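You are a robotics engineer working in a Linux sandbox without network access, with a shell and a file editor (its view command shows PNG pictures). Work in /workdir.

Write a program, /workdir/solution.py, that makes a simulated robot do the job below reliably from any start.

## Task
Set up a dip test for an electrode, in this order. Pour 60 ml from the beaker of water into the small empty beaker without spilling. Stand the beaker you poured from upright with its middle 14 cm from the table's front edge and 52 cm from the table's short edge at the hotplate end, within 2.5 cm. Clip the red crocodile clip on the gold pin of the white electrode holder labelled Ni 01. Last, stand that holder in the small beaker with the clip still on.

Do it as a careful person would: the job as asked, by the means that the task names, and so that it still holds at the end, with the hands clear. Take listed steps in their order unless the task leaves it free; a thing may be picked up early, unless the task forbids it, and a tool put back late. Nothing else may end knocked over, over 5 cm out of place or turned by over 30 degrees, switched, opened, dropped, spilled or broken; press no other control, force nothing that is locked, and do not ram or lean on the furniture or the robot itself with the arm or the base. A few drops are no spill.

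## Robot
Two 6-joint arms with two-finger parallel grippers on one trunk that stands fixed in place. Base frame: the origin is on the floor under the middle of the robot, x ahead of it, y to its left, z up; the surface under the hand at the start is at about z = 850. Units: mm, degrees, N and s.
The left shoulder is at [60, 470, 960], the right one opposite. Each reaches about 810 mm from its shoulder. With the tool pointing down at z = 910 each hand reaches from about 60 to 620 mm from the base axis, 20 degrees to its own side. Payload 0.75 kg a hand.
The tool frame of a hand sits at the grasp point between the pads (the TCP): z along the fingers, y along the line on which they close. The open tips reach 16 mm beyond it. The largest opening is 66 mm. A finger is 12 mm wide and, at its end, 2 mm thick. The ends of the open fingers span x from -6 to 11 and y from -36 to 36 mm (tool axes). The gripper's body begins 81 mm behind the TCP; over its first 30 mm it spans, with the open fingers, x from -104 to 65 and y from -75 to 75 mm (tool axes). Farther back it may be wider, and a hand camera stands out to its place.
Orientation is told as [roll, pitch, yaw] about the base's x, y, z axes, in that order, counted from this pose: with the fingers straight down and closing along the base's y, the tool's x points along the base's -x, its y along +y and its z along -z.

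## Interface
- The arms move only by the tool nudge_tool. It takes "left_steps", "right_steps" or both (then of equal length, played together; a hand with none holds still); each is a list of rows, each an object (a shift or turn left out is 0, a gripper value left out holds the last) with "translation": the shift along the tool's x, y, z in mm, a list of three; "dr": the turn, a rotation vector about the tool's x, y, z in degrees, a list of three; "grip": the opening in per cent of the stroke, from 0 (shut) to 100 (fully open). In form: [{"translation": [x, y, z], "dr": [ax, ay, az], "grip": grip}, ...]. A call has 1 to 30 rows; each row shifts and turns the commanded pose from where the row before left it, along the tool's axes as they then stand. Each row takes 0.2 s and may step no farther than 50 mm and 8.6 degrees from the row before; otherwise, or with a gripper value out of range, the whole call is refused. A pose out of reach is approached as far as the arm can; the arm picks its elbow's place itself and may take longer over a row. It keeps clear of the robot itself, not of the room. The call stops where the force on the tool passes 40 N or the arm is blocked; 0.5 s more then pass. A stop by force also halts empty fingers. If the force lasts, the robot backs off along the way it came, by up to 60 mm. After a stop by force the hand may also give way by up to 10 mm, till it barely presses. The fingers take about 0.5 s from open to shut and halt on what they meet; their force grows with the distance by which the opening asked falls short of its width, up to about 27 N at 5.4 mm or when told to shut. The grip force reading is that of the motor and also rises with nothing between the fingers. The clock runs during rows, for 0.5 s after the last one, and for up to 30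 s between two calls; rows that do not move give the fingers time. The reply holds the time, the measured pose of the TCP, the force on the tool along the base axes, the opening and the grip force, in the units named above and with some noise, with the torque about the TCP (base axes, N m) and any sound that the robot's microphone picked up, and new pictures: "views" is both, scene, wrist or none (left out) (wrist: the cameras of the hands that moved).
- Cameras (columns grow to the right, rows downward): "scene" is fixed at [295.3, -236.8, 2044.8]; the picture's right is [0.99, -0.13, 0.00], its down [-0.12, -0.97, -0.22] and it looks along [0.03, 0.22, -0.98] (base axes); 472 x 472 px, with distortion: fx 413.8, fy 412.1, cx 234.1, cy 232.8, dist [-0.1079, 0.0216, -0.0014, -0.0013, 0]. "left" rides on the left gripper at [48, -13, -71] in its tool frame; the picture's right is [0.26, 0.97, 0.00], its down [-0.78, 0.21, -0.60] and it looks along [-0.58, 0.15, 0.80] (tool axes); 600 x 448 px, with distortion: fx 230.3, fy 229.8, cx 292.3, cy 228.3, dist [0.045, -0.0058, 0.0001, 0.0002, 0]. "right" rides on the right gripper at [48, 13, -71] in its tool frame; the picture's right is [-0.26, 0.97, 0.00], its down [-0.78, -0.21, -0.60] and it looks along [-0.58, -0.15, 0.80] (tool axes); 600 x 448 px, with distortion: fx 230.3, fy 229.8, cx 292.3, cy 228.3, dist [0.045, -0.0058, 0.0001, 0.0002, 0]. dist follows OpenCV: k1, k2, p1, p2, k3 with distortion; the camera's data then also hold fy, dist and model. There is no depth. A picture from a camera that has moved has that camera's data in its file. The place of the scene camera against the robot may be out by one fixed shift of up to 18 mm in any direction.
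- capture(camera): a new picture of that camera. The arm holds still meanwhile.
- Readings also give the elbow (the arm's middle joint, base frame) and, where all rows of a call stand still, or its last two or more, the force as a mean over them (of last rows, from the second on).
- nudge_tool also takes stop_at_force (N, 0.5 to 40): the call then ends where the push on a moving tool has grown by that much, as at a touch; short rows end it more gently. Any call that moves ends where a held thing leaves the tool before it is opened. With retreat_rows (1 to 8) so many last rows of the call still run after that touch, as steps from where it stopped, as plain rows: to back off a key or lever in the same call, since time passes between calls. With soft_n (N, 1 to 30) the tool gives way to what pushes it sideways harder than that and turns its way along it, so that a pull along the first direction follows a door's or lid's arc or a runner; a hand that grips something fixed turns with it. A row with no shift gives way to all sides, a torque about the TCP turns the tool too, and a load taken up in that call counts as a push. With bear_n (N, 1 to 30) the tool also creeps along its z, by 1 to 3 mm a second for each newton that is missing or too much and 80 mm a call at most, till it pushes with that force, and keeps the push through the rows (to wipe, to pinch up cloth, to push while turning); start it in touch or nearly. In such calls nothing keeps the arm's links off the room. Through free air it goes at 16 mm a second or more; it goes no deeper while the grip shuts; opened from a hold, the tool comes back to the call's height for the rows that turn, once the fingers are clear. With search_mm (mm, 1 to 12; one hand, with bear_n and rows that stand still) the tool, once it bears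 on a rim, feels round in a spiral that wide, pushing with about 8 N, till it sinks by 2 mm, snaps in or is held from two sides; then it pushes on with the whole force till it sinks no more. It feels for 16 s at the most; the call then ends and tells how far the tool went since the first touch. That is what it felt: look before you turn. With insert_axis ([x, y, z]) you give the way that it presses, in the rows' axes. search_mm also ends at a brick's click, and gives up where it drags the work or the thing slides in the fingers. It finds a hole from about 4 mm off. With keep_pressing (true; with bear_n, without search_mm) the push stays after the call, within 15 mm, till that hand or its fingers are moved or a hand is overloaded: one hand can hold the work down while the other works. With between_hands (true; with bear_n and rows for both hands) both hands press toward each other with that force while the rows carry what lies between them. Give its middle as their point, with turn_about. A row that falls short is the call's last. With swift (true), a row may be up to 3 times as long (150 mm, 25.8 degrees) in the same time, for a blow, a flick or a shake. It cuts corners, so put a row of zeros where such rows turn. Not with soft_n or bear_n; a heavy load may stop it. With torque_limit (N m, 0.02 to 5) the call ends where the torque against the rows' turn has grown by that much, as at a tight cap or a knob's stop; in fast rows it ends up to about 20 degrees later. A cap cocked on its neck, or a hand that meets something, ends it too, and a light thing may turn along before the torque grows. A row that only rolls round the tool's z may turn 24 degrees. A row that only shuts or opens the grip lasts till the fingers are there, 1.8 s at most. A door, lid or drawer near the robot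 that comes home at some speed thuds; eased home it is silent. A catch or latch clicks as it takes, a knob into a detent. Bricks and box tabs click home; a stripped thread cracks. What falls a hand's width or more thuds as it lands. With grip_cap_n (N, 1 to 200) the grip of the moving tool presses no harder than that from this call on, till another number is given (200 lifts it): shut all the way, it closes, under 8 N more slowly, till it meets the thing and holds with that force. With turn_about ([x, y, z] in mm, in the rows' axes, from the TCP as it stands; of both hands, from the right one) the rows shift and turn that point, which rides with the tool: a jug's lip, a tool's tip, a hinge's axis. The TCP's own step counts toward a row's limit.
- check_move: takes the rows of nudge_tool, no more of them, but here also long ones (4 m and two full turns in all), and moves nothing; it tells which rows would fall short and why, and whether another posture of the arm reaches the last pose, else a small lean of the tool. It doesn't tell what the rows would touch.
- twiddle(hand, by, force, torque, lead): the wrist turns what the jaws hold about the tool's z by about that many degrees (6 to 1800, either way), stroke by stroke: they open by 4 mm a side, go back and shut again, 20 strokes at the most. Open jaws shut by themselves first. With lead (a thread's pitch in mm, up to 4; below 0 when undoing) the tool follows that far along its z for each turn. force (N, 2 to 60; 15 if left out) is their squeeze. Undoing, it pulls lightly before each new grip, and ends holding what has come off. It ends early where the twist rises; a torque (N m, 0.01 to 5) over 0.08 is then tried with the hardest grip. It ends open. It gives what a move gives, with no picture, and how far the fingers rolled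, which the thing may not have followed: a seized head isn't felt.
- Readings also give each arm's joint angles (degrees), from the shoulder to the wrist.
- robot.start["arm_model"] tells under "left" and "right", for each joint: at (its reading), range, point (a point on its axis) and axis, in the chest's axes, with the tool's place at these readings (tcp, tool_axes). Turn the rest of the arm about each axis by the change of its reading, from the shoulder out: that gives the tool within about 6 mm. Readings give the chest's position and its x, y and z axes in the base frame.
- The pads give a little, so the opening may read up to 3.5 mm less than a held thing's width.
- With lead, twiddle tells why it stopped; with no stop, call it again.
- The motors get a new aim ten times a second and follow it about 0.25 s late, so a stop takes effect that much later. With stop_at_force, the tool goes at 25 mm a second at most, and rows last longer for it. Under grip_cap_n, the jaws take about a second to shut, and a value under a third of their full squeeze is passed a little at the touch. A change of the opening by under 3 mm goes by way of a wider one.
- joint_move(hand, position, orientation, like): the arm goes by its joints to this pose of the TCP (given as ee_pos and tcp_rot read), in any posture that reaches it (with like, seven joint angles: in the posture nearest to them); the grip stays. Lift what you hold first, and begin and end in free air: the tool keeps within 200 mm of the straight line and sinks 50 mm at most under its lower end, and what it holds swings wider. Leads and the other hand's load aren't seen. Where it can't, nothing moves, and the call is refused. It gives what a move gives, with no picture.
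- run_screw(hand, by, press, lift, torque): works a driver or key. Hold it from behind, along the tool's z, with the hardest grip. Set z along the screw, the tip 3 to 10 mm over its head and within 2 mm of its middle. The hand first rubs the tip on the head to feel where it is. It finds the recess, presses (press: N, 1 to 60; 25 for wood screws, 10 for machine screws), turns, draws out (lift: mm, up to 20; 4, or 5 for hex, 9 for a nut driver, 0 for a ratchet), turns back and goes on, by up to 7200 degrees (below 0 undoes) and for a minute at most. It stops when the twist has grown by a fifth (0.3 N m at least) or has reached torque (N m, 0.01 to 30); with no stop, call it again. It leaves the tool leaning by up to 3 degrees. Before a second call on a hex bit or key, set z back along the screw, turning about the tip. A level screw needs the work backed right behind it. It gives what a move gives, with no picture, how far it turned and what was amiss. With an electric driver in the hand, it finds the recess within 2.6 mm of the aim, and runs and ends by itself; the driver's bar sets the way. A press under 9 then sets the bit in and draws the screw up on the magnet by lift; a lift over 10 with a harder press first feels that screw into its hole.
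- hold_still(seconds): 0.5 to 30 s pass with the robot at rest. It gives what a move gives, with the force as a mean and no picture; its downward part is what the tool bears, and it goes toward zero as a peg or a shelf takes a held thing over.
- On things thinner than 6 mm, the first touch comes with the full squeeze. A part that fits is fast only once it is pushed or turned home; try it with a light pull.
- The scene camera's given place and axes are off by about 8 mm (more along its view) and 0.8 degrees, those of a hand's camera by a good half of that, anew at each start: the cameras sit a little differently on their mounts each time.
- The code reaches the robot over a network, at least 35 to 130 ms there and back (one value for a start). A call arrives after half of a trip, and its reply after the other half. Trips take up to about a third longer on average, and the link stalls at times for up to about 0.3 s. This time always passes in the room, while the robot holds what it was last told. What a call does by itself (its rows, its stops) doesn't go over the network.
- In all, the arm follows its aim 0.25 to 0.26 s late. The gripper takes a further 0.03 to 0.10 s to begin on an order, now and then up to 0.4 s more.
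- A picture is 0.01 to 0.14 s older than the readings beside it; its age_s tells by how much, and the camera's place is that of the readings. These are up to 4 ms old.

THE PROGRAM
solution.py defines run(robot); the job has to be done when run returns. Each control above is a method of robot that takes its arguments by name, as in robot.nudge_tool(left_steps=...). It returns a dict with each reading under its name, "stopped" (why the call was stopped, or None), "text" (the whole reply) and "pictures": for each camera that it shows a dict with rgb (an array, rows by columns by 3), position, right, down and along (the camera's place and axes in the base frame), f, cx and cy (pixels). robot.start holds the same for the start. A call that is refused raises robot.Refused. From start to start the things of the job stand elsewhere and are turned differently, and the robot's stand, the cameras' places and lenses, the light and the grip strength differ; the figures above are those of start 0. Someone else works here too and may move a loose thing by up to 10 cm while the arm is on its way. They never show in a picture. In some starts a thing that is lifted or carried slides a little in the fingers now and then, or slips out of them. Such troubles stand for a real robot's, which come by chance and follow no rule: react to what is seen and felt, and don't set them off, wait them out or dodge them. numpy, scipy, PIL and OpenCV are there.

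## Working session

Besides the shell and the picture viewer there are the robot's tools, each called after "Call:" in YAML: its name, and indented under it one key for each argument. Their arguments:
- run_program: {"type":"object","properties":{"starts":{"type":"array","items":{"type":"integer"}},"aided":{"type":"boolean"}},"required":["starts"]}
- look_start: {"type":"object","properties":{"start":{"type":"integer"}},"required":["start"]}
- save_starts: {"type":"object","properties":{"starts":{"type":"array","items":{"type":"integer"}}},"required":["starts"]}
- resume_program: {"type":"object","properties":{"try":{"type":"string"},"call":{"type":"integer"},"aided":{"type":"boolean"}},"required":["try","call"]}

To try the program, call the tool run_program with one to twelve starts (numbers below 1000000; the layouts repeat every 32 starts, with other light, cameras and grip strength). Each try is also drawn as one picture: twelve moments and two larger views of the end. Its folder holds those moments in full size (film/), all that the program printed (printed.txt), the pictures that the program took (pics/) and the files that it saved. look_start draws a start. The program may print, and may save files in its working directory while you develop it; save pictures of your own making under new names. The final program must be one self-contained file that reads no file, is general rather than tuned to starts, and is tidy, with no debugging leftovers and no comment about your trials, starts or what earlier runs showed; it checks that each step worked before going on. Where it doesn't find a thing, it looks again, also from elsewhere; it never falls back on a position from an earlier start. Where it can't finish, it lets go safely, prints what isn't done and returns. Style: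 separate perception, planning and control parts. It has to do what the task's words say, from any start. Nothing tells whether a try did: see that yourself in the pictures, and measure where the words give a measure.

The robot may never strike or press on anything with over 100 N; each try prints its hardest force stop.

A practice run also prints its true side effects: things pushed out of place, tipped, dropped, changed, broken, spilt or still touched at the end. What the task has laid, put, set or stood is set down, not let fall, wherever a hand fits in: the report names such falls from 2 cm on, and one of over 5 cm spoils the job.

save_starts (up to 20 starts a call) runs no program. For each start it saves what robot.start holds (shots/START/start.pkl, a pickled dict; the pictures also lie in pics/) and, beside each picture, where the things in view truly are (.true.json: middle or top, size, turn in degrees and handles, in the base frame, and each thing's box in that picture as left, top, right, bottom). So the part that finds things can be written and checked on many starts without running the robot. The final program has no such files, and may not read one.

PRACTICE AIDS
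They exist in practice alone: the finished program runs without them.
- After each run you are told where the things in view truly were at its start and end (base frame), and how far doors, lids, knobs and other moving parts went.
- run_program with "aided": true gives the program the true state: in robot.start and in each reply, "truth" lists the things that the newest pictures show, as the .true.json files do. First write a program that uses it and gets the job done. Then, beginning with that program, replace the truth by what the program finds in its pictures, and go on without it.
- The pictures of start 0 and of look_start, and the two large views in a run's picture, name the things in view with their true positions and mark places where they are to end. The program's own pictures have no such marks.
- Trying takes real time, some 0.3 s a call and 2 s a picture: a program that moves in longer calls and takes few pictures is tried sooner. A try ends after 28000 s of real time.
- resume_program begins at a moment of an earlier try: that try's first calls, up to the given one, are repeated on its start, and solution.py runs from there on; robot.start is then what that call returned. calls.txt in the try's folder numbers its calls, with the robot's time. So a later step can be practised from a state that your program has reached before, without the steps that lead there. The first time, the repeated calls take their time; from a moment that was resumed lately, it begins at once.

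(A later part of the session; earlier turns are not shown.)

```bash
cd /workdir && cat parts/55_moves.py
```

```text
def cheapest(options):
    """The options that can be had, cheapest first; each begins with its cost."""
    return sorted((option for option in options if option[0] < math.inf), key=lambda option: option[0])


def touching(space, gap=6.0):
    """The space for work at the table's top."""
    return replace(space, floor=-6.0, gap=gap)


# ---- handling the beaker of water

CARRY_HEIGHT = 20.0
OUTFLOW_HEIGHT = 82.0
BEAKER_HOLDS = ((38.0, 60.0), (45.0, 67.0))


def beaker_holds():
    """Poses of the beaker in the hand: held low from the side, with its spout more or less aside."""
    return [Pose(height * UP, tool_rotation(-aside, lean)).inverse()
            for height, lean in BEAKER_HOLDS for aside in range(-60, 61, 15)]


def hand_at(held, foot, spout):
    """The tool's pose that has the held beaker upright at this place."""
    return Pose(foot, rotation(spout * UP)) @ held.inverse()


def side_approach(grasp):
    """Poses that take the open hand from above down behind a beaker and around it."""
    behind = grasp.shifted(-55 * heading(azimuth_of(grasp.rot[:, 2])))
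    return [behind.shifted(100 * UP), behind, grasp]


def with_beaker(space, held):
    """The space of a hand that carries the beaker."""
    return replace(space, hand=np.vstack([hand_points(2 * WATER_BEAKER.radius), held.apply(WATER_BEAKER.surface())]),
                   beakers=[beaker for beaker in space.beakers if beaker.kind is not WATER_BEAKER], floor=12.0, gap=4.0)


def beaker_pickups(space, start, water, held):
    """Free routes to the approach of a hold, each with the posture once the beaker is lifted."""
    grasp = water.pose @ held.inverse()
    approach = side_approach(grasp)
    beside = replace(with_beaker(space, held), hand=hand_points(STROKE), gap=7.0)
    for route in space.ways_to(start, approach[0]):
        postures = beside.line([*approach, grasp.shifted(CARRY_HEIGHT * UP)], route[-1])
        if postures:
            yield route, postures[-1]


def upright_way(space, q, held, foot, spout):
    """Postures that carry the beaker upright and low to a place, straight or by a detour, or None."""
    start, end = space.calibration.tool(q), hand_at(held, foot, spout)
    halfway = start.toward(end, 0.5)
    aside = heading(azimuth_of(end.pos - start.pos) + 90)
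    return next(filter(None, (space.line([start, halfway.shifted(detour * aside), end], q) for detour in (0, 35, -35, 70, -70))), None)


def tilt_leaving(ml):
    """The tilt at which this much water stays in the big beaker."""
    bore = WATER_BEAKER.bore
    across = np.linspace(-bore, bore, 101)
    tilts = np.arange(0.0, 85.0, 0.5)
    depths = OUTFLOW_HEIGHT - WATER_BEAKER.FLOOR - np.tan(np.radians(tilts))[:, None] * (bore - across)
    staying = np.maximum(depths, 0) @ (2 * np.sqrt(bore ** 2 - across ** 2)) * (across[1] - across[0]) / 1000
    return float(np.interp(-ml, -staying, tilts))


@dataclass
class Pour:
    """A pour over the spout in one direction, with the lip low over the small beaker and short of its middle."""

    small: Beaker
    direction: float
    first_flow: float
    held: Pose
    outside: np.ndarray
    short: float = 8.5

    GAP = 5.0

    def pose(self, tilt):
        ahead = heading(self.direction)
        rot = rotation(tilt * np.cross(UP, ahead)) @ rotation(self.direction * UP)
        back = np.interp(tilt, [0, self.first_flow - 5], [54, self.short])
        lip = at_height(self.small.foot - back * ahead, self.small.kind.height)
        tool = Pose(lip - rot @ WATER_BEAKER.lip, rot) @ self.held.inverse()
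        out, over = self.small.out_and_over(tool.apply(self.outside))
        lift = max((self.GAP - over - 3 * np.maximum(out - self.GAP, 0)).max(), CARRY_HEIGHT - self.small.kind.height - over.min())
        return tool.shifted(lift * UP)

    def poses(self, start, end):
        return [self.pose(tilt) for tilt in np.linspace(start, end, 2 + int(abs(end - start) / 3))]

    def fall(self, tilt):
        """How far above the small beaker's rim the lip is."""
        return (self.pose(tilt) @ self.held).apply(WATER_BEAKER.lip)[2] - TABLE_Z - self.small.kind.height


def pour_options(space, held, small, tilts):
    """The pours that a hold allows between two tilts, with their costs."""
    outside = with_beaker(space, held).hand
    for direction in range(-180, 180, 15):
        pour = Pour(small, direction, tilts[0], held, outside)
        cost = space.strain(pour.pose(tilts[1] + 6))
        if cost < math.inf:
            yield cost + space.strain(pour.pose(0), pour.pose(tilts[0])) + sum(map(pour.fall, tilts)) / 8, pour


def pour_way(space, q, pour, last_tilt):
    """Postures that carry the lifted beaker to a pour's start, and those of the pour itself, or None."""
    space = with_beaker(space, pour.held)
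    carry = upright_way(replace(space, gap=8.0), q, pour.held, (pour.pose(0) @ pour.held).pos, pour.direction)
    tipping = carry and replace(space, gap=2.0).line(pour.poses(0, last_tilt + 6), carry[-1])
    return (carry, tipping) if tipping else None


def plan_pour(space, start, water, small, tilts):
    """The best way to pick the beaker up and pour: the route to it, the pour and its postures, or None."""
    options, pickups = [], {}
    for index, held in enumerate(beaker_holds()):
        cost = space.strain(*side_approach(water.pose @ held.inverse()))
        if cost < math.inf:
            pickups[index] = list(beaker_pickups(space, start, water, held))
        if pickups.get(index):
            options += [(cost / 2 + more + abs(wrap(pour.direction - water.spout)) / 90, index, pour)
                        for more, pour in pour_options(space, held, small, tilts)]
    for _, index, pour in cheapest(options)[:40]:
        for route, lifted in pickups[index]:
            way = pour_way(space, lifted, pour, tilts[1])
            if way:
                return route, pour, way[0] + way[1]
    return None


def plan_pour_from_hand(space, q, held, small, tilts):
    """The best pour for the beaker as it is held, and the postures that carry it to its start, or None."""
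    spout = azimuth_of((space.calibration.tool(q) @ held).rot[:, 0])
    options = [(cost + abs(wrap(pour.direction - spout)) / 90, pour) for cost, pour in pour_options(space, held, small, tilts)]
    for _, pour in cheapest(options):
        way = pour_way(space, q, pour, tilts[1])
        if way:
            return pour, way[0]
    return None


def standing_way(space, q, held, place, spout):
    """Postures that carry the beaker over a place where the hand can then let it go, or None."""
    carrying = replace(with_beaker(space, held), gap=8.0)
    way = upright_way(carrying, q, held, at_height(place, CARRY_HEIGHT), spout)
    leaving = side_approach(hand_at(held, place, spout))[::-1]
    return way if way and replace(carrying, hand=hand_points(STROKE)).line(leaving, way[-1]) else None


def plan_standing(space, q, held, places, spouts):
    """A way to stand the held beaker at the first place that has room: its postures, the place and the spout."""
    spout_now = azimuth_of((space.calibration.tool(q) @ held).rot[:, 0])
    for place in places:
        options = [(space.strain(*side_approach(hand_at(held, place, spout))) + abs(wrap(spout - spout_now)) / 90, spout)
                   for spout in spouts]
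        for _, spout in cheapest(options):
            way = standing_way(space, q, held, place, spout)
            if way:
                return way, place, spout
    return None


def plan_move(space, start, water, places, spouts):
    """A way to pick the beaker up and stand it anew: the route to it, the hold, the place and the spout, or None."""
    holds = [Pose(height * UP, tool_rotation(aside, lean)).inverse() for height, lean in BEAKER_HOLDS for aside in range(-180, 180, 15)]
    for _, held in cheapest((space.strain(*side_approach(water.pose @ held.inverse())), held) for held in holds):
        for route, lifted in beaker_pickups(space, start, water, held):
            standing = plan_standing(space, lifted, held, places, spouts)
            if standing:
                return route, held, *standing[1:]
    return None


def plan_turn(space, start, water, small, goal, tilts):
    """A move of the beaker after which a pour can be planned; failing that, one that brings that nearer."""
    best = azimuth_of(goal - space.calibration.chain.shoulder) - 30
    moves = []
    near_goal = max((goal + 55 * heading(angle) for angle in (30, 90)), key=lambda place: norm(place - small.foot))
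    for place in (water.foot, near_goal):
        for spout in best + np.array([0, -45, 45, -75, 75, -105, 105, -135]):
            move = plan_move(space, start, water, [place], [spout])
            turned = replace(water, foot=place, spout=spout)
            if move and plan_pour(replace(space, beakers=[turned, small]), start, turned, small, tilts):
                return move
            moves += [move] if move else []
    return min(moves, key=lambda move: abs(wrap(move[3] - best)), default=None)


def places_around(goal, small, reaches=(8, 16)):
    """The goal and the places near it, first those that leave the small beaker room."""
    places = [goal] + [goal + reach * heading(angle) for reach in reaches for angle in range(0, 360, 60)]
    return sorted(places, key=lambda place: norm(place - goal) + 2 * max(0.0, 85 - norm(place - small.foot)))


# ---- handling the clip and the holder

CLIP_OPENING, HOLDER_OPENING = 38.0, 32.0
PIN_GAP = 7.0
HOVER = 100.0
HOLDER_HOME = (400.0, -150.0)


def top_grasp(pose, along, lean, turn=0.0, aside=0.0, roll=0.0):
    """The tool over a place along a lying thing, with its fingertips just clear of the table."""
    rot = rotation(roll * pose.rot[:, 0]) @ tool_rotation(azimuth_of(pose.rot[:, 0]) + turn, lean)
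    tips = block((-1.5, 9.5), (-HOLDER_OPENING / 2, HOLDER_OPENING / 2), (16,)) @ rot.T
    grasp = Pose(pose.apply([along, 0, 0]) - rot @ [4, 0, 11] + aside, rot)
    return grasp.shifted((TABLE_Z + 1.3 - grasp.pos[2] - tips[:, 2].min()) * UP)


def clip_grasp(clip, lean):
    """The clip's body and lever between the fingers, its jaws in the camera's view."""
    return top_grasp(clip, -31.0, lean, aside=-5.5 * clip.rot[:, 1] * [1, 1, 0])


def holder_grasp(holder, lean):
    """The holder's cap between the fingers, with the hand leaning back over the pin."""
    return top_grasp(holder, 0.0, -lean, turn=180.0)


def top_pickups(space, start, grasp, opening):
    """Free routes to a place above a grasp, each with the posture at the grasp."""
    hover = grasp.shifted(HOVER * UP)
    for route in space.ways_to(start, hover):
        way = replace(touching(space), hand=hand_points(opening)).line([hover, grasp], route[-1])
        if way:
            yield route, way[-1]


def without_roll(held):
    """A held thing's pose in the hand, turned about its length so that its y axis goes with the hand's."""
    along = held.rot[:, 0]
    up = unit(np.cross(along, [0, -np.sign(along[0]), 0]))
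    return Pose(held.pos, np.column_stack([along, np.cross(up, along), up]))


def before_pin(holder, held, distance):
    """The tool's pose that has the held clip in line with the pin, its jaws' tip this far from the pin's."""
    return Pose(holder.apply([PIN_TIP - distance, 0, 0]), holder.rot) @ without_roll(held).inverse()


def low_way(space, q, end, height=22.0):
    """Postures that lift the tool a little, take it over a pose and lower it there, or None."""
    start = space.calibration.tool(q)
    top = max(start.pos[2], end.pos[2] + height) - TABLE_Z
    return space.line([start, replace(start, pos=at_height(start.pos, top)), replace(end, pos=at_height(end.pos, top)), end], q)


def plan_clipping(space, start, clip, holder):
    """A route to the clip from which the hand can take it to the pin and push it on, and the hand's lean, or None."""
    low = replace(touching(space), hand=hand_points(CLIP_OPENING - 8))
    for _, lean in cheapest((space.strain(clip_grasp(clip, lean).shifted(HOVER * UP)) + abs(lean - 10) / 20, lean) for lean in (10, 20, 30, 0)):
        held = clip_grasp(clip, lean).inverse() @ clip
        ready, pushed = before_pin(holder, held, PIN_GAP), before_pin(holder, held, PIN_TIP - CLIPPED - 4)
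        for route, q in top_pickups(space, start, clip_grasp(clip, lean), CLIP_OPENING):
            way = low_way(low, q, ready)
            if way and low.line([ready, pushed, pushed.shifted(HOVER * UP)], way[-1]):
                return route, lean
    return None


def holder_upright(held, tip, azimuth, tilt):
    """The tool's pose, leaning toward the azimuth, that has the held holder's tip here and its top tilted back."""
    rise = math.degrees(math.atan2(held.rot[2, 0], held.rot[0, 0]))
    rot = tool_rotation(azimuth, 90 - rise + tilt)
    return Pose(tip - rot @ held.apply([PLATE_TIP, 0, 0]), rot)


def dip_poses(held, small, azimuth, tilt):
    """The tool with the holder's tip over the small beaker, with it on the bottom, and drawn back afterward."""
    over = holder_upright(held, at_height(small.foot, small.kind.height + 16), azimuth, tilt)
    down = holder_upright(held, at_height(small.foot + 4 * heading(azimuth), 4.0), azimuth, tilt)
    away = down.shifted(-75 * down.rot[:, 2])
    return over, down, away


def with_holder(space, held):
    """The space of a hand that carries the holder with the clip on it."""
    load = np.vstack([HOLDER.surface(), CLIP.surface() + [CLIPPED, 0, 0]])
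    return replace(space, hand=np.vstack([hand_points(15), held.apply(load)]), floor=20.0, gap=10.0)


def plan_dip(space, q, held, small):
    """A way from the lifted holder to the small beaker: the route to its rim, the hand's azimuth and the tilt, or None."""
    options = [(space.strain(*dip_poses(held, small, azimuth, tilt)) + abs(azimuth - 85) / 40 + abs(tilt - 16) / 6, azimuth, tilt)
               for azimuth in range(10, 161, 15) for tilt in (16, 8, 0)]
    beside = replace(touching(space, 4.0), hand=hand_points(HOLDER_OPENING))
    for _, azimuth, tilt in cheapest(options):
        poses = dip_poses(held, small, azimuth, tilt)
        for route in with_holder(space, held).ways_to(q, poses[0]):
            if beside.line(poses, route[-1]):
                return route, azimuth, tilt
    return None


def plan_holder(space, start, holder, small):
    """A route to the holder from which the hand can stand it in the small beaker, or None.

    With it come the hand's lean, its azimuth at the beaker and the postures that the arm will pass."""
    for lean in (33, 24, 15):
        grasp = holder_grasp(holder, lean)
        held = grasp.inverse() @ holder
        for route, low in top_pickups(space, start, grasp, HOLDER_OPENING):
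            dip = plan_dip(space, route[-1], held, small)
            if dip:
                stops = [low, route[-1], *dip[0]]
                stops += [nearest(space.calibration.postures(pose), stops[-1]) for pose in dip_poses(held, small, *dip[1:])]
                return route, lean, dip[1], [q for a, b in zip(stops, stops[1:]) for q in np.linspace(a, b, 4)]
    return None


def laying_pose(space, q, held, grasp):
    """Where to lay the lifted holder down: as near to its grasp as there is room."""
    space, start = touching(with_holder(space, held), 3.0), space.calibration.tool(q)
    places = [grasp.shifted(distance * heading(angle)) for distance in (0, 40, 80) for angle in (-90, -135, 180, 0)]
    return next((down for down in places if space.line([start, down.shifted(HOVER * UP), down], q)), grasp)


def plan_room(space, start, holder, clip, small, suits):
    """A way to draw and turn the lying holder to a place that suits: the route, the grasp and its end, or None."""
    middle = holder.apply([30, 0, 0])
    away, askew = azimuth_of(middle - small.foot), azimuth_of(holder.rot[:, 0])
    grasps = [top_grasp(holder, along, lean, turn, roll=roll)
              for roll in (0, 12, -12) for along in (30, 0, 60) for lean in (0, 15, -15, 30, -30) for turn in (0, 180)]
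    pickups = [(grasp, *pickup) for grasp in grasps if space.strain(grasp.shifted(HOVER * UP)) < math.inf
               for pickup in top_pickups(space, start, grasp, HOLDER_OPENING)]
    shifts = [distance * heading(away + angle) for distance in (30, 50, 70) for angle in (0, -40, 40, -80, 80)]
    shifts += [share * (at_height(HOLDER_HOME, middle[2] - TABLE_Z) - middle) for share in (0.3, 0.6, 1.0)]
    turns = (0.0,) if abs(askew) < 25 else (-askew, -askew / 2, 0.0)
    for moved in [holder.turned(turn * UP, middle).shifted(shift) for shift in shifts for turn in turns]:
        swept = np.vstack([pose.apply(HOLDER.surface()) for pose in sampled([holder, moved], angle=10.0)[1:]])
        if clip is not None and cKDTree(swept).query(clip.apply(CLIP.surface()))[0].min() < 12:
            continue
        if min(beaker.distance(swept) for beaker in space.beakers) < 0 or not suits(moved):
            continue
        for grasp, route, q in pickups:
            end = moved @ holder.inverse() @ grasp
            if replace(touching(space), hand=hand_points(HOLDER_OPENING)).line([grasp, end, end.shifted(HOVER * UP)], q):
                return route, grasp, end
    return None
```

```bash
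cd /workdir && cat parts/60_arm.py parts/70_bench.py
```

```text
# ================================================================== control

class Stopped(Failure):
    """The robot ended a move early."""


class Hidden(Failure):
    """A hand has no place from which to see something."""


class Arm:
    """One arm: moves its tool along true poses, making up for the joints' play and sag."""

    ROW_TIME = 0.2
    PLAY = np.array([[-0.25, 0.25], [0.2, 2.3], [-0.1, 0.8], [-0.35, 0.35], [-0.35, 0.4], [-0.3, 0.3]])

    def __init__(self, robot, side):
        self.robot, self.side = robot, side
        self.chain = Chain(robot.start, side)
        self.take(robot.start)
        self.first_snapshot = self.q, View(robot.start["pictures"][side])
        self.calibration = Calibration(self.chain, self.reading.inverse() @ self.first_snapshot[1].pose)
        self.play = self.PLAY.copy()
        self.command = self.aim = None
        self.load = self.held = self.widths = None
        self.heard = ""

    # ---- readings

    def order(self, control, **arguments):
        """Call one of the robot's controls and take in its readings."""
        try:
            self.take(control(**arguments))
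        except self.robot.Refused as refusal:
            raise Failure(f"the robot refused an order for its {self.side} arm ({refusal})") from refusal

    def take(self, reply):
        self.reply = reply
        self.reading = Pose(np.array(reply[self.side + "_ee_pos"]), from_rpy(reply[self.side + "_tcp_rot"]))
        self.q = self.joints_behind(self.reading)
        self.opening = reply[self.side + "_grip_width"]
        self.force = np.array(reply[self.side + "_wrist_force"])

    def joints_behind(self, reading):
        """The joint readings, refined by the finer reading of the tool's pose."""
        told = np.array(self.reply[self.side + "_joint angles"])[self.chain.used]
        tool, points, axes = self.chain.links(told)
        jac = np.vstack([np.radians(np.cross(axes, tool.pos - points)).T, 2 * axes.T, np.eye(6)])
        miss = np.concatenate([reading.pos - tool.pos, 2 * rotation_vector(reading.rot @ tool.rot.T), np.zeros(6)])
        return told + np.linalg.lstsq(jac, miss, rcond=None)[0]

    @property
    def pose(self):
        return self.calibration.tool(self.q)

    def outside(self, opening=None):
        """Points on the hand and on what it carries, in the tool frame."""
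        hand = hand_points(self.opening if opening is None else opening)
        return hand if self.load is None else np.vstack([hand, self.held.apply(self.load.surface())])

    def snapshot(self):
        """The joint readings and a picture of the hand's camera."""
        return self.q, View(self.robot.capture(camera=self.side)["pictures"][self.side])

    def calibrate(self, snapshots):
        """Calibrate from pictures of the table taken with open fingers. Returns those that could be placed."""
        nominal = self.calibration.nominal_mount
        shift = camera_shift_on_mount([view for _, view in snapshots], nominal)
        sightings, views = [], []
        for q, view in snapshots:
            view.pose = view.pose.shifted(self.chain.forward(q).rot @ shift)
            view.free = clear_of_fingers(view, nominal.shifted(shift), STROKE)
            camera, view.holes = pose_over_lattice(view)
            if camera is not None:
                sightings.append((q, camera))
                views.append(view)
        if len(views) < 3:
            raise Failure(f"the {self.side} camera doesn't show the table's holes")
        for view, camera in zip(views, self.calibration.begin(shift, sightings)):
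            view.pose = camera
        return views

    def look(self):
        """A picture of the hand's camera, placed truly in the table frame; it also corrects the tool's pose."""
        _, view = self.snapshot()
        view.pose = self.pose @ self.calibration.mount()
        view.free = clear_of_fingers(view, self.calibration.mount(), self.opening)
        camera, view.holes = pose_over_lattice(view)
        if camera is not None:
            view.pose = camera
            self.calibration.add(self.q, camera, lasting=self.load is None)
        return view

    # ---- motion

    def take_command(self):
        """Command the posture that the arm has, so that later rows start from a known pose."""
        self.aim = self.q - self.play.mean(1)
        self.command = self.chain.forward(self.aim)
        like = np.zeros(7)
        like[self.chain.used] = self.aim
        self.order(self.robot.joint_move, hand=self.side, position=self.command.pos.tolist(),
                   orientation=to_rpy(self.command.rot).tolist(), like=like.tolist())

    def aims_for(self, postures):
        """Joint aims that drag the joints through these postures, and which way each joint last went."""
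        held, aim, pushed = self.q, self.aim, np.zeros(6)
        aims = []
        for q in postures:
            way = np.sign(q - held) * (abs(q - held) > [0.03, 0.04, 0.05, 0.12, 0.12, 0.2])
            aim = np.where(way > 0, q - self.play[:, 0], np.where(way < 0, q - self.play[:, 1], aim))
            held, pushed = np.where(way != 0, q, held), np.where(way != 0, way, pushed)
            aims.append(aim)
        return aims, pushed

    def learn_play(self, pushed):
        """Move the ends of each joint's dead band toward the lag that it now shows."""
        lag = self.q - self.aim
        if abs(lag - self.play.mean(1)).max() > 4:
            return
        for joint, (low, high) in enumerate(self.play):
            if lag[joint] < low - 0.3 or lag[joint] > high + 0.3:
                self.play[joint] += 0.6 * (lag[joint] - np.clip(lag[joint], low, high))
            if pushed[joint]:
                end = 0 if pushed[joint] > 0 else 1
                self.play[joint, end] += 0.5 * (lag[joint] - self.play[joint, end])
        self.play.sort(axis=1)

    def send(self, commands, grip=None, **options):
        """Play these commanded poses, one a row."""
        rows = []
        for command in commands:
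            distance, angle = self.command.gap(command)
            count = max(1, math.ceil(distance / 48), math.ceil(angle / 8.4))
            start = self.command
            for index in range(count):
                step = start.toward(command, (index + 1) / count)
                change = self.command.inverse() @ step
                rows.append({"translation": change.pos.tolist(), "dr": rotation_vector(change.rot).tolist()})
                self.command = step
        if grip is not None:
            rows[0]["grip"] = float(np.clip(100 * grip / STROKE, 0, 100))
        for first in range(0, len(rows), 30):
            self.order(self.robot.nudge_tool, **{self.side + "_steps": rows[first:first + 30]}, **options)
            self.heard += str(self.reply.get("heard") or "")
            if self.reply["stopped"]:
                reason = self.reply["stopped"]
                if "now the measured one" in reason:
                    self.command, self.aim = self.reading, self.q
                else:
                    self.take_command()
                raise Stopped(f"the {self.side} arm was {reason}")

    def follow(self, postures, **options):
        """Take the arm through these postures, one a row."""
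        aims, pushed = self.aims_for(postures)
        self.send([self.chain.forward(aim) for aim in aims], **options)
        self.aim = nearest(self.chain.inverse(self.command), self.q)
        self.learn_play(pushed)

    def trace(self, poses, **options):
        """Take the tool through these true poses, one a row."""
        postures = [self.q]
        for pose in poses:
            postures.append(nearest(self.calibration.postures(pose), postures[-1]))
            if postures[-1] is None:
                raise Failure(f"the {self.side} arm can't reach {pose.pos.round()}")
        self.follow(postures[1:], **options)

    def paced(self, durations):
        """For each row, the leg of the way and how far along it, starting and ending gently."""
        times = np.cumsum([0, *np.maximum(durations, 1e-3)])
        count = math.ceil(1.3 * times[-1] / self.ROW_TIME)
        shares = np.arange(1, count + 1) / count
        places = np.interp((shares - 0.3 * np.sin(2 * np.pi * shares) / (2 * np.pi)) * times[-1], times, np.arange(len(times)))
        legs = np.minimum(places.astype(int), len(durations) - 1)
        return zip(legs, places - legs)

    def move(self, *poses, speed=120.0, turn_speed=30.0, **options):
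        """Go in straight lines through these poses."""
        stops = [self.pose, *poses]
        durations = [max(distance / speed, angle / turn_speed) for distance, angle in map(Pose.gap, stops, stops[1:])]
        self.trace([stops[leg].toward(stops[leg + 1], share) for leg, share in self.paced(durations)], **options)

    def swing(self, postures, speed=220.0, turn_speed=40.0):
        """Go by the joints through these postures."""
        stops = [self.q, *postures]
        durations = []
        for start, end in zip(stops, stops[1:]):
            poses = [self.chain.forward(q) for q in np.linspace(start, end, 6)]
            distance, angle = 5 * np.max(list(map(Pose.gap, poses, poses[1:])), axis=0)
            durations.append(max(distance / speed, angle / turn_speed, abs(end - start).max() / 60))
        self.follow([stops[leg] + share * (stops[leg + 1] - stops[leg]) for leg, share in self.paced(durations)])

    def settle(self, pose, within=1.0, angle=1.0, tries=6):
        """Correct the tool's pose until it is this near."""
        for _ in range(tries):
            distance, turn = self.pose.gap(pose)
            if distance < within and turn < angle:
                break
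            self.trace([pose])

    def grip(self, opening, **options):
        self.send([self.command], grip=opening, **options)

    def wait(self, seconds):
        self.order(self.robot.hold_still, seconds=seconds)

    def grasp(self, kind, pose, widths):
        """Shut the fingers on a thing at this pose and check by their opening that they have it."""
        opening = self.opening
        self.grip(0)
        self.grip(0)
        if not widths[0] < self.opening < widths[1]:
            self.release(opening)
            raise Failure(f"the {self.side} hand missed the {kind.name}")
        self.load, self.held, self.widths = kind, self.pose.inverse() @ pose, widths

    def holds(self):
        return self.load is not None and self.widths[0] < self.opening < self.widths[1]

    def release(self, *openings):
        self.load = self.held = None
        for opening in openings:
            self.grip(opening)
        self.grip(openings[-1])


# ---- looking

class Bench:
    """Both arms, and what they have seen of the table."""

    SWEEPS = {"left": [(360, 520, 220, 75, 10), (340, 330, 230, -85, 8), (480, 330, 220, -100, 8),
                       (400, 60, 210, -20, 10), (350, 190, 230, 0, 5)],
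              "right": [(340, -250, 230, 85, 8), (480, -200, 210, 100, 10), (400, -60, 210, 20, 10), (380, -190, 220, 0, 5)]}
    OVER_BEAKERS, OVER_HOLDER = 94.0, 140.0
    RESTS = {"left": (300, 400, 220, -20, 10), "right": (300, -400, 220, 20, 10)}

    def __init__(self, robot):
        self.left, self.right = Arm(robot, "left"), Arm(robot, "right")
        self.front = self.side = None
        self.things = {}
        self.floor = self.OVER_BEAKERS

    def other(self, arm):
        return self.right if arm is self.left else self.left

    def space(self, arm, opening=None, other_postures=()):
        """The room for an arm's moves above all that stands on the table."""
        other = self.other(arm)
        points = [arm_points(other.calibration, q, other.outside()) for q in (other.q, *other_postures)]
        beakers = [thing for thing in self.things.values() if isinstance(thing, Beaker)]
        back = math.inf if self.front is None else self.front + BARE_DEPTH
        return Space(arm.calibration, arm.outside(opening), cKDTree(np.vstack(points)), beakers, back, self.floor)

    def go_to(self, arm, x, y, height, azimuth, lean):
        """Swing an arm to a pose high above the table, if there is a way."""
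        postures = arm.calibration.postures(Pose(at_height((x, y), height), tool_rotation(azimuth, lean)))
        goal, space = nearest(postures, np.array([0, 0, 90, 0, 90, 0])), self.space(arm)
        route = goal is not None and space.margin(goal) >= 0 and space.route(arm.q, goal)
        if route:
            arm.swing(route)
        return bool(route)

    def rest(self, arm):
        if not self.go_to(arm, *self.RESTS[arm.side]):
            raise Failure(f"the {arm.side} arm has no way back to its side")

    def rest_both(self):
        self.rest(self.right)
        self.rest(self.left)

    def sweep(self, arm, take_picture):
        return [take_picture() for stop in self.SWEEPS[arm.side] if self.go_to(arm, *stop)]

    def survey(self):
        """Calibrate both hands, and find the table's edges and all the things."""
        for arm in (self.left, self.right):
            arm.take_command()
        views = {}
        for arm in (self.left, self.right):
            self.rest(self.other(arm))
            views[arm] = arm.calibrate([arm.first_snapshot, *self.sweep(arm, arm.snapshot)])
        self.rest(self.right)
        self.find_edges(views[self.left])
        self.shift_right_hand(views[self.right], whole_steps(self.left.calibration.base_shift - self.right.calibration.base_shift))
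        for arm, kind in ((self.left, WATER_BEAKER), (self.left, SMALL_BEAKER), (self.right, HOLDER), (self.right, CLIP)):
            self.things[kind] = self.search(kind, views[arm])[0]
        self.match_hands(views[self.left], views[self.right])

    def find_edges(self, views):
        for _ in range(3):
            front, side = table_edge(views, -heading(0)), table_edge(views, heading(90))
            if front is not None and side is not None:
                self.front, self.side = -front, side
                return
            x, y = np.random.default_rng(len(views)).uniform(-30, 30, 2)
            stops = [(340 + x, 520 + y, 170, 60, 15), (300 + x, 250 + y, 170, -60, 0)]
            views = views + [self.left.look() for stop in stops if self.go_to(self.left, *stop)]
        raise Failure("the table's edges can't be made out")

    def shift_right_hand(self, views, step):
        self.right.calibration.shift_table(step)
        for view in views:
            view.pose = view.pose.shifted(step)

    def match_hands(self, left_views, right_views):
        """Each hand knows the lattice only up to whole steps: take the step at which they see the same things."""
        small, holder = self.things[SMALL_BEAKER], self.things[HOLDER]

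        def agreement(step):
            return (replace(small, foot=small.foot - step).refitted(right_views, 2.0).score
                    + replace(holder, pose=holder.pose.shifted(step)).refitted(left_views, 2.0).score - norm(step) / 1000)

        step = max(block(*[(0, -HOLE_PITCH, HOLE_PITCH)] * 2, (0,)), key=agreement)
        self.shift_right_hand(right_views, step)
        for kind in (HOLDER, CLIP):
            self.things[kind].pose = self.things[kind].pose.shifted(step)

    def search(self, kind, views, centre=None):
        """Where the pictures may show a thing, around a place or anywhere, the likeliest first."""
        half = 0.46 * BARE_DEPTH
        squares = [([self.front + half, y], half) for y in (-half, half)] if centre is None else [(centre, 130.0)]
        taken = [thing.top for thing in self.things.values() if isinstance(thing, Beaker) and thing.kind is not kind]
        found = [thing for square in squares for thing in kind.candidates(views, *square)]
        return sorted(found, key=lambda thing: any(norm(thing.top - top) < 45 for top in taken) - thing.score)

    def look_at(self, arm, target, distances, slant=0.0, side=None, space=None):
        """Take a picture of a point from about this far off the vertical, and from this side if one is given."""
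        def cost(sight):
            aside = 0.0 if side is None else abs(wrap(azimuth_of(-sight) - side)) / 50
            return abs(math.degrees(math.acos(-sight[2])) - slant) / 10 + aside

        route = (space or self.space(arm)).viewpoint(arm.q, target, distances, cost)
        if route is None:
            raise Hidden(f"the {arm.side} hand has no place from which to see {target.round()}")
        arm.swing(route)
        return arm.look()

    def guesses(self, arm, kind):
        """Where a thing may be: where it was, then near there, then anywhere on the table."""
        last, views = self.things[kind], []
        yield last
        with suppress(Hidden):
            for slant, side in ((0, None), (25, 180)):
                views.append(self.look_at(arm, at_height(last.top, 0), (300, 250), slant, side))
            yield from self.search(kind, views, last.top)[:2]
        views += self.sweep(arm, arm.look) or [arm.look()]
        yield from self.search(kind, views)[:3]

    def locate(self, arm, kind):
        """Find a thing and measure its place from close above."""
        for guess in self.guesses(arm, kind):
            with suppress(Hidden):
                view = self.look_at(arm, guess.top, (145, 180, 220))
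                thing = guess.refitted([view], 6.0)
                if thing.score > kind.CLEAR_FIT:
                    self.things[kind] = self.examine(arm, thing, view) if isinstance(thing, Beaker) else thing
                    return self.things[kind]
        raise Failure(f"the {kind.name} is nowhere to be seen")

    def examine(self, arm, beaker, from_above):
        """Look at a beaker from its sides too, for its spout and its water."""
        views = [from_above]
        near_side = azimuth_of(arm.chain.shoulder - beaker.foot)
        for turn in (-45, 45, 0, 90):
            views.append(self.look_at(arm, beaker.top - 20 * UP, (180, 220), 40.0, near_side + turn))
            beaker, lead = with_spout(views, beaker)
            if len(views) > 2 and lead > 0.03:
                break
        beaker = replace(beaker, ml=water_in(views[1:], beaker), score=score_at(views, beaker.kind, beaker.pose))
        if not beaker.refitted(views[-1:], 1.0).score > 0.15:
            raise Failure(f"the {beaker.kind.name} didn't stay in its place")
        return beaker

    def watch(self, arm, other_postures=(), side=90.0):
        """Place an idle hand where it sees the small beaker, out of the other arm's way."""
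        space = self.space(arm, other_postures=other_postures)
        target = self.things[SMALL_BEAKER].top
        if arm is self.right:
            return self.look_at(arm, target, (180, 220, 260), 45.0, -side, space)
        return self.look_at(arm, target + 20 * UP, (210, 250, 300), 50.0, side, space)

    def small_stays(self, view):
        """Whether a watching hand's picture shows the small beaker where it was. If it shows it elsewhere, that is noted."""
        small = self.things[SMALL_BEAKER]
        seen = small.refitted([view], 5.0)
        if seen.score > 0.125 and norm(seen.foot - small.foot) < 3.5:
            return True
        seen = self.search(SMALL_BEAKER, [view], small.top)[0]
        if seen.score > SMALL_BEAKER.CLEAR_FIT:
            self.things[SMALL_BEAKER] = replace(small, foot=seen.foot)
        return False

    def check_small(self, view):
        if not self.small_stays(view):
            raise Failure("the small beaker isn't where it was")

    def watched_small(self, arm):
        """The small beaker, found anew if the watching hand no longer sees it in its place."""
        if not self.small_stays(arm.look()):
            if self.other(arm).load is None:
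                self.rest(self.other(arm))
            self.locate(arm, SMALL_BEAKER)
            self.watch(arm)
        return self.things[SMALL_BEAKER]

    def withdraw(self, arm):
        """Draw an empty hand back along its fingers and raise it above all that stands on the table."""
        def lowest():
            return arm.pose.apply(arm.outside())[:, 2].min() - TABLE_Z

        if lowest() < self.floor:
            back = -arm.pose.rot[:, 2] if arm.pose.rot[2, 2] > -0.7 else UP
            arm.move(arm.pose.shifted(65 * back), speed=35)
        while lowest() < self.floor:
            higher = nearest(arm.calibration.postures(arm.pose.shifted((self.floor + 6 - lowest()) * UP)), arm.q)
            arm.swing([arm.q - [0, 4, 0, 0, 0, 0] if higher is None else higher], speed=90)
```

```bash
cd /workdir && cat parts/75_water.py parts/77_electrode.py parts/80_run.py
```

```text
# ---- the work with the water

def required(plan, what):
    if plan is None:
        raise Failure(f"there is no free way to {what}")
    return plan


class WaterWork:
    """The left hand pours and stands the beaker; the right hand watches the small beaker."""

    DOSE = 60.0
    FIRST_SHARE = 0.85
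    FROM_FRONT, FROM_SIDE = 140.0, 520.0
    ANY_SPOUT = range(-180, 180, 15)

    def __init__(self, bench):
        self.bench, self.arm, self.watcher = bench, bench.left, bench.right
        self.poured = 0.0
        self.pouring = self.first_hold = None

    @property
    def goal(self):
        return at_height((self.bench.front + self.FROM_FRONT, self.bench.side - self.FROM_SIDE), 0)

    def space(self):
        return self.bench.space(self.arm)

    def locate_beakers(self):
        self.bench.rest(self.watcher)
        small = self.bench.locate(self.arm, SMALL_BEAKER)
        return self.bench.locate(self.arm, WATER_BEAKER), small

    def pour(self):
        for _ in range(4):
            water, small = self.locate_beakers()
            if self.poured:
                self.poured = small.ml
            if self.poured > self.DOSE - 5:
                return
            tilts = tilt_leaving(water.ml), tilt_leaving(water.ml - self.DOSE + self.poured)
            plan = plan_pour(self.space(), self.arm.q, water, small, tilts)
            if plan:
                break
            self.shift(*required(plan_turn(self.space(), self.arm.q, water, small, self.goal, tilts), "turn the beaker's spout"))
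        route, pour, postures = required(plan, "pour")
        self.pick_up(route, pour.held, postures)
        self.tip(self.carry_to_pour(tilts), water.ml)

    def stand(self):
        if self.arm.holds():
            self.set_down(places_around(self.goal, self.bench.watched_small(self.watcher)), self.ANY_SPOUT)
        for _ in range(3):
            self.bench.rest(self.watcher)
            if norm(self.bench.locate(self.arm, WATER_BEAKER).foot - self.goal) < 19:
                return
            water, small = self.locate_beakers()
            move = plan_move(self.space(), self.arm.q, water, places_around(self.goal, small), self.ANY_SPOUT)
            self.shift(*required(move, "move the beaker to its place"))
        raise Failure("the beaker doesn't stand at its place")

    def shift(self, route, held, place, spout):
        """Pick the beaker up and stand it anew."""
        self.pick_up(route, held, self.approach_postures(hand_at(held, place, spout)))
        self.set_down([place], spout + np.array([0, -10, 10, -20, 20]))

    def approach_postures(self, grasp):
        return [q for pose in sampled(side_approach(grasp), 30.0) for q in self.arm.calibration.postures(pose)]

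    def pick_up(self, route, held, later_postures):
        arm, water = self.arm, self.bench.things[WATER_BEAKER]
        grasp = water.pose @ held.inverse()
        arm.swing(route)
        self.bench.check_small(self.bench.watch(self.watcher, self.approach_postures(grasp) + later_postures))
        self.offset_of(water)
        _, behind, _ = side_approach(grasp)
        arm.move(behind, speed=70)
        near = behind.toward(grasp, 0.4).shifted(self.offset_of(water))
        arm.move(near, speed=25)
        offset = self.offset_of(water)
        arm.settle(behind.toward(grasp, 0.4).shifted(offset), 0.8)
        arm.move(grasp.shifted(offset), speed=25)
        arm.grasp(WATER_BEAKER, water.pose.shifted(offset), (55.0, 64.0))
        self.first_hold = arm.held = arm.held.shifted(-arm.held.pos * [0, 1, 0])
        lifted = arm.pose.shifted(CARRY_HEIGHT * UP)
        arm.move(lifted, speed=25)
        arm.settle(lifted, 2.0)

    def offset_of(self, water):
        """How far to the side of its known place the approaching hand sees the beaker."""
        seen = water.refitted([self.arm.look()], 7.0)
        if seen.score < 0.13 or norm(seen.foot - water.foot) > 9:
            raise Failure("the beaker of water isn't where it was")
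        across = self.arm.pose.rot[:, 1] * [1, 1, 0]
        return (seen.foot - water.foot) @ across * across

    def measure_hold(self):
        view = self.arm.look()
        self.arm.held = beaker_in_hand(view, self.arm.pose, self.arm.held)

    def check_hold(self):
        """Follow a small slide of the beaker in the fingers; after a large one it has to be taken anew."""
        self.measure_hold()
        slide, swing = self.arm.held.gap(self.first_hold)
        if not self.arm.holds() or slide > 14 or swing > 10:
            raise Failure("the beaker has slipped in the fingers")

    def carry_to_pour(self, tilts):
        """Bring the beaker to the start of a pour beside the small one."""
        self.check_hold()
        small = self.bench.watched_small(self.watcher)
        for _ in range(4):
            pour, way = required(plan_pour_from_hand(self.space(), self.arm.q, self.arm.held, small, tilts), "pour")
            self.arm.swing(way, speed=70, turn_speed=20)
            self.check_hold()
            small = self.bench.watched_small(self.watcher)
            if small is pour.small and self.arm.held is pour.held:
                return pour
        raise Failure("the beakers don't stay in their places for the pour")

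    def tilt_to(self, tilt, rate, shorts=()):
        """Tilt the beaker, then bring its lip forward in these steps, as the stream weakens and curls back."""
        pour, start = self.pouring
        rows = 1 + int(abs(tilt - start) / (rate * Arm.ROW_TIME))
        poses = [pour.pose(angle) for angle in np.linspace(start, tilt, rows + 1)[1:]]
        for short in shorts:
            pour = replace(pour, short=min(short, pour.short))
            poses.append(pour.pose(tilt))
        self.pouring = pour, tilt
        self.arm.trace(poses)

    def follow_hold(self):
        """Keep the lip in its place over the small beaker if the tilted beaker has slid."""
        pour, tilt = self.pouring
        self.check_hold()
        if self.arm.held is not pour.held:
            self.pouring = replace(pour, held=self.arm.held, outside=with_beaker(self.space(), self.arm.held).hand), tilt

    def tip(self, pour, staying):
        """Pour most of the dose briskly, read the level in the small beaker and pour the rest."""
        self.pouring = pour, 0.0
        self.tilt_to(pour.first_flow - 8, 10.0)
        self.follow_hold()
        self.arm.settle(self.pouring[0].pose(self.pouring[1]), 1.5, 0.7)
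        self.arm.wait(1.5)
        self.bench.check_small(self.watcher.look())
        for aim in (self.FIRST_SHARE * self.DOSE, self.DOSE, self.DOSE):
            if self.poured > aim - 3:
                continue
            staying, self.poured = staying - (aim - self.poured), aim
            self.tilt_to(tilt_leaving(staying), 13.0, (7.0, 4.0, 1.0))
            self.arm.wait(2.5)
            views = [self.watcher.look(), self.watcher.look()]
            self.bench.check_small(views[-1])
            level = water_in(views, pour.small)
            if abs(level - aim) > 20:
                raise Failure("the level in the small beaker can't be read from there")
            self.poured = level
            self.follow_hold()
        self.right_beaker()

    def right_beaker(self):
        """Bring the tilted beaker upright again."""
        pour, tilt = self.pouring
        self.pouring = None
        self.arm.move(*[pose.shifted(5 * UP) for pose in pour.poses(tilt, 0)[1:]], speed=70, turn_speed=25)

    def set_down(self, places, spouts):
        self.check_hold()
        way, place, spout = required(plan_standing(self.space(), self.arm.q, self.arm.held, places, spouts), "stand the beaker")
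        self.arm.swing(way, speed=70, turn_speed=20)
        self.check_hold()
        self.lower(place, spout)
        self.let_go()

    def lower(self, place, spout):
        arm = self.arm
        down = hand_at(arm.held, place, spout)
        if arm.pose.pos[2] > down.pos[2] + 6:
            arm.move(down.shifted(6 * UP), speed=25, turn_speed=10)
            arm.settle(down.shifted(6 * UP), 1.2, 0.7)
        arm.move(down.shifted(-1.0 * UP), speed=10, turn_speed=10)

    def let_go(self):
        """Open the fingers and back off below the beaker's flared rim."""
        arm = self.arm
        beaker = arm.pose @ arm.held
        self.bench.things[WATER_BEAKER] = Beaker(WATER_BEAKER, at_height(beaker.pos, 0), azimuth_of(beaker.rot[:, 0]))
        arm.release(STROKE)
        low = replace(arm.pose, pos=at_height(arm.pose.pos, min(arm.pose.pos[2] - TABLE_Z + 1, 50)))
        arm.move(low, side_approach(low)[1], speed=25)
        self.bench.withdraw(arm)

    def put_down(self):
        """After a failure, stand the beaker where it is, or as near as there is room."""
        arm = self.arm
        if self.pouring:
            self.right_beaker()
        if arm.holds():
            self.measure_hold()
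            self.bench.small_stays(self.watcher.look())
            small, beaker = self.bench.things[SMALL_BEAKER], arm.pose @ arm.held
            place, spout = at_height(beaker.pos, 0), azimuth_of(beaker.rot[:, 0])
            plan = plan_standing(self.space(), arm.q, arm.held, places_around(place, small, (20, 45)), self.ANY_SPOUT)
            if plan and not standing_way(self.space(), arm.q, arm.held, place, spout):
                way, place, spout = plan
                arm.swing(way, speed=70, turn_speed=20)
            self.lower(place, spout)
        if arm.load:
            self.let_go()


# ---- the work with the electrode

class ElectrodeWork:
    """The right hand clips the lead on and stands the holder; the left hand watches the small beaker."""

    CLIP_WIDTHS, HOLDER_WIDTHS = (15.0, 27.0), (6.0, 17.0)

    def __init__(self, bench):
        self.bench, self.arm, self.watcher = bench, bench.right, bench.left
        self.grasped_at, self.way_back = None, []
        self.clipped = False

    def space(self):
        return self.bench.space(self.arm, CLIP_OPENING)

    def locate_holder(self):
        """Find the lying holder and see whether the clip is on its pin. Returns its pose."""
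        self.arm.grip(STROKE)
        holder = self.bench.locate(self.arm, HOLDER).pose
        self.bench.floor = Bench.OVER_BEAKERS
        view = self.bench.look_at(self.arm, holder.apply([PIN_TIP - 10, 0, 0]), (145, 180, 220))
        self.clipped = is_clipped([view], holder)
        return holder

    def clip_on(self):
        arm, bench = self.arm, self.bench
        bench.rest(arm)
        bench.watch(self.watcher)
        for _ in range(3):
            holder = self.locate_holder()
            if self.clipped:
                return
            clip = bench.locate(arm, CLIP)
            small, space = bench.watched_small(self.watcher), self.space()

            def plan_at(place):
                return plan_holder(space, arm.q, place, small) and plan_clipping(space, arm.q, clip.pose, place)

            plan = plan_at(holder)
            if plan:
                break
            self.draw_holder(*required(plan_room(space, arm.q, holder, clip.pose, small, plan_at), "make room for the clip"))
        route, lean = required(plan, "take the clip to the pin")
        arm.swing(route)
        self.pick_up(CLIP, lambda pose: clip_grasp(pose, lean), CLIP_OPENING, self.CLIP_WIDTHS)
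        self.push_on()
        self.let_go(CLIP_OPENING)
        self.locate_holder()
        if not self.clipped:
            raise Failure("the clip isn't on the pin")

    def pick_up(self, kind, grasp_of, opening, widths):
        """Come down on a lying thing, aiming anew on the way, and shut the fingers on it."""
        arm, thing = self.arm, self.bench.things[kind]
        arm.grip(opening)
        self.bench.check_small(self.watcher.look())
        for height, reach in ((45.0, 5.0), (14.0, 3.0)):
            thing = self.seen_again(thing, reach)
            arm.move(grasp_of(thing.pose).shifted(height * UP), speed=50)
        thing = self.seen_again(thing, 2.0)
        self.grasped_at = grasp_of(thing.pose)
        arm.settle(self.grasped_at.shifted(14 * UP), 0.7)
        arm.move(self.grasped_at, speed=20)
        arm.settle(self.grasped_at, 0.8, tries=3)
        arm.grasp(kind, thing.pose, widths)

    def seen_again(self, thing, reach, view=None):
        thing = thing.refitted([view or self.arm.look()], reach)
        if thing.score < 0.2:
            raise Failure(f"the {thing.kind.name} isn't where it was")
        self.bench.things[thing.kind] = thing
        return thing

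    def draw_holder(self, route, grasp, end):
        """Draw the lying holder along the table."""
        hold = self.bench.things[HOLDER].pose.inverse() @ grasp
        self.arm.swing(route)
        self.pick_up(HOLDER, lambda pose: pose @ hold, HOLDER_OPENING, self.HOLDER_WIDTHS)
        self.arm.move(self.grasped_at.shifted(3 * UP), end.shifted(3 * UP), end, speed=25, turn_speed=20)
        self.let_go(HOLDER_OPENING)

    def let_go(self, opening):
        arm = self.arm
        self.bench.things[arm.load] = Lying(arm.load, arm.load.laid(arm.pose @ arm.held))
        arm.release(opening)
        self.bench.withdraw(arm)

    def aim_clip(self, reach):
        """Measure the clip in the hand and the holder on the table in one picture. Returns the holder's pose."""
        arm = self.arm
        view = arm.look()
        arm.held, score = fit_held([view], CLIP, arm.pose, arm.held, LYING, reach)
        if score < 0.2 or not arm.holds():
            raise Failure("the clip has slipped in the fingers")
        return self.seen_again(self.bench.things[HOLDER], reach, view).pose

    def push_on(self):
        """Take the clip to the pin, push it on and try it with a light pull."""
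        arm = self.arm
        low = replace(touching(self.space()), hand=hand_points(CLIP_OPENING - 8))
        ready = before_pin(self.bench.things[HOLDER].pose, arm.held, PIN_GAP + 4)
        arm.swing(required(low_way(low, arm.q, ready.shifted(8 * UP), 14.0), "take the clip to the pin"), speed=60, turn_speed=25)
        for _ in range(3):
            for reach in (5.0, 2.5, 2.0):
                holder = self.aim_clip(reach)
                arm.move(before_pin(holder, arm.held, PIN_GAP), speed=25, turn_speed=15)
                arm.settle(before_pin(holder, arm.held, PIN_GAP), 0.5, 0.7, tries=8)
            arm.heard = ""
            for depth in (6.0, 13.0, 16.0):
                if "snap" not in arm.heard:
                    arm.move(before_pin(holder, arm.held, -depth), speed=8)
            pushed = self.seen_again(self.bench.things[HOLDER], 14.0).pose
            arm.move(arm.pose.shifted(-9 * holder.rot[:, 0]), speed=8)
            pulled = self.seen_again(self.bench.things[HOLDER], 10.0).pose
            if pushed.local(pulled.pos)[0] < -4.5:
                return
            arm.move(before_pin(pulled, arm.held, PIN_GAP), speed=15)
        raise Failure("the clip doesn't take on the pin")

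    def dip(self):
        arm, bench = self.arm, self.bench
        if bench.floor == Bench.OVER_HOLDER and self.holder_stands():
            return
        if not self.clipped:
            self.clip_on()
        for _ in range(3):
            holder, small, space = bench.things[HOLDER].pose, bench.watched_small(self.watcher), self.space()

            def plan_at(place):
                return plan_holder(space, arm.q, place, small)

            plan = plan_at(holder)
            if plan:
                break
            self.draw_holder(*required(plan_room(space, arm.q, holder, None, small, plan_at), "make room for the holder"))
            self.locate_holder()
        route, lean, azimuth, postures = required(plan, "take the holder to the small beaker")
        arm.swing(route)
        bench.watch(self.watcher, postures, azimuth + 60)
        self.pick_up(HOLDER, lambda pose: holder_grasp(pose, lean), HOLDER_OPENING, self.HOLDER_WIDTHS)
        arm.held = arm.held.shifted(-arm.held.pos * [0, 1, 0])
        arm.move(arm.pose.shifted(HOVER * UP), speed=50)
        self.stand_in(self.carry_to_beaker())
        if not self.holder_stands():
            raise Failure("the holder doesn't stand in the small beaker with the clip on")

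    def carry_to_beaker(self):
        """Bring the holder upright over the small beaker and measure how it hangs. Returns the poses of the dip."""
        arm, small = self.arm, self.bench.things[SMALL_BEAKER]
        route, azimuth, tilt = required(plan_dip(self.space(), arm.q, arm.held, small), "stand the holder")
        self.way_back, self.bench.floor = [arm.q], Bench.OVER_HOLDER
        arm.swing(route, speed=90, turn_speed=25)
        self.way_back = route[::-1] + self.way_back
        arm.look()
        watched = self.watcher.look()
        self.bench.check_small(watched)
        held, score = fit_held([watched], HOLDER, arm.pose, arm.held, HELD_BY_CAP, 14.0)
        if score < 0.15 or not arm.holds():
            raise Failure("the holder has slipped in the fingers")
        arm.held = held
        return dip_poses(held, small, azimuth, tilt)

    def stand_in(self, poses):
        arm = self.arm
        over, down, away = poses
        arm.move(over, speed=30, turn_speed=15)
        arm.move(down.shifted(10 * UP), speed=30)
        arm.settle(down.shifted(10 * UP))
        arm.move(down, speed=10)
        arm.release(22.0, HOLDER_OPENING)
        self.way_back = []
        arm.move(away, speed=30)
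        self.bench.withdraw(arm)

    def holder_stands(self):
        """Whether both hands see the holder standing in the small beaker with the clip on its pin."""
        bench, small = self.bench, self.bench.things[SMALL_BEAKER]
        self.arm.grip(STROKE)
        views = [bench.look_at(self.arm, small.top, (220, 260, 300), 45.0, -90.0), self.watcher.look()]
        holder, score = holder_in_beaker(views, small)
        return score > 0.15 and is_clipped(views, holder)

    def put_down(self):
        """After a failure, lay down what the hand holds."""
        arm, self.clipped = self.arm, False
        if arm.load and arm.opening > 0.7:
            while self.way_back:
                arm.swing([self.way_back.pop(0)], speed=60, turn_speed=25)
            if arm.pose.pos[2] > TABLE_Z + 50:
                down = laying_pose(self.space(), arm.q, arm.held, self.grasped_at)
                arm.move(down.shifted(HOVER * UP), down, speed=40)
            else:
                arm.move(replace(arm.pose, pos=at_height(arm.pose.pos, self.grasped_at.pos[2] - TABLE_Z + 0.5)), speed=25)
        if arm.load:
            self.way_back = []
            self.let_go(CLIP_OPENING)


# ---- the job

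TRIES = 5


def clear_hands(bench, works):
    """Set down whatever the hands hold and raise them. Returns whether both are empty."""
    for work in works:
        for _ in range(3):
            try:
                work.put_down()
                bench.withdraw(work.arm)
                break
            except Failure as failure:
                print(f"While letting go: {failure}.")
    return all(work.arm.load is None for work in works)


def attempt(name, step, bench, works):
    """Do a step, beginning it anew with empty hands after each failure. Returns whether it was done."""
    for _ in range(TRIES):
        try:
            step()
            return True
        except Failure as failure:
            print(f"Could not {name}: {failure}.")
            if not clear_hands(bench, works):
                break
    return False


def run(robot):
    bench = Bench(robot)
    works = water, electrode = WaterWork(bench), ElectrodeWork(bench)
    steps = [("survey the table", bench.survey),
             ("pour 60 ml into the small beaker", water.pour),
             ("stand the beaker at its place", water.stand),
             ("clip the red clip on the holder's pin", electrode.clip_on),
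             ("stand the holder in the small beaker", electrode.dip),
             ("see that the beaker is still at its place", water.stand),
             ("take the hands back", bench.rest_both)]
    for index, (name, step) in enumerate(steps):
        if not attempt(name, step, bench, works):
            print("Not done: " + "; ".join(name for name, _ in steps[index:]) + ".")
            return
    print("The dip test is set up.")
```

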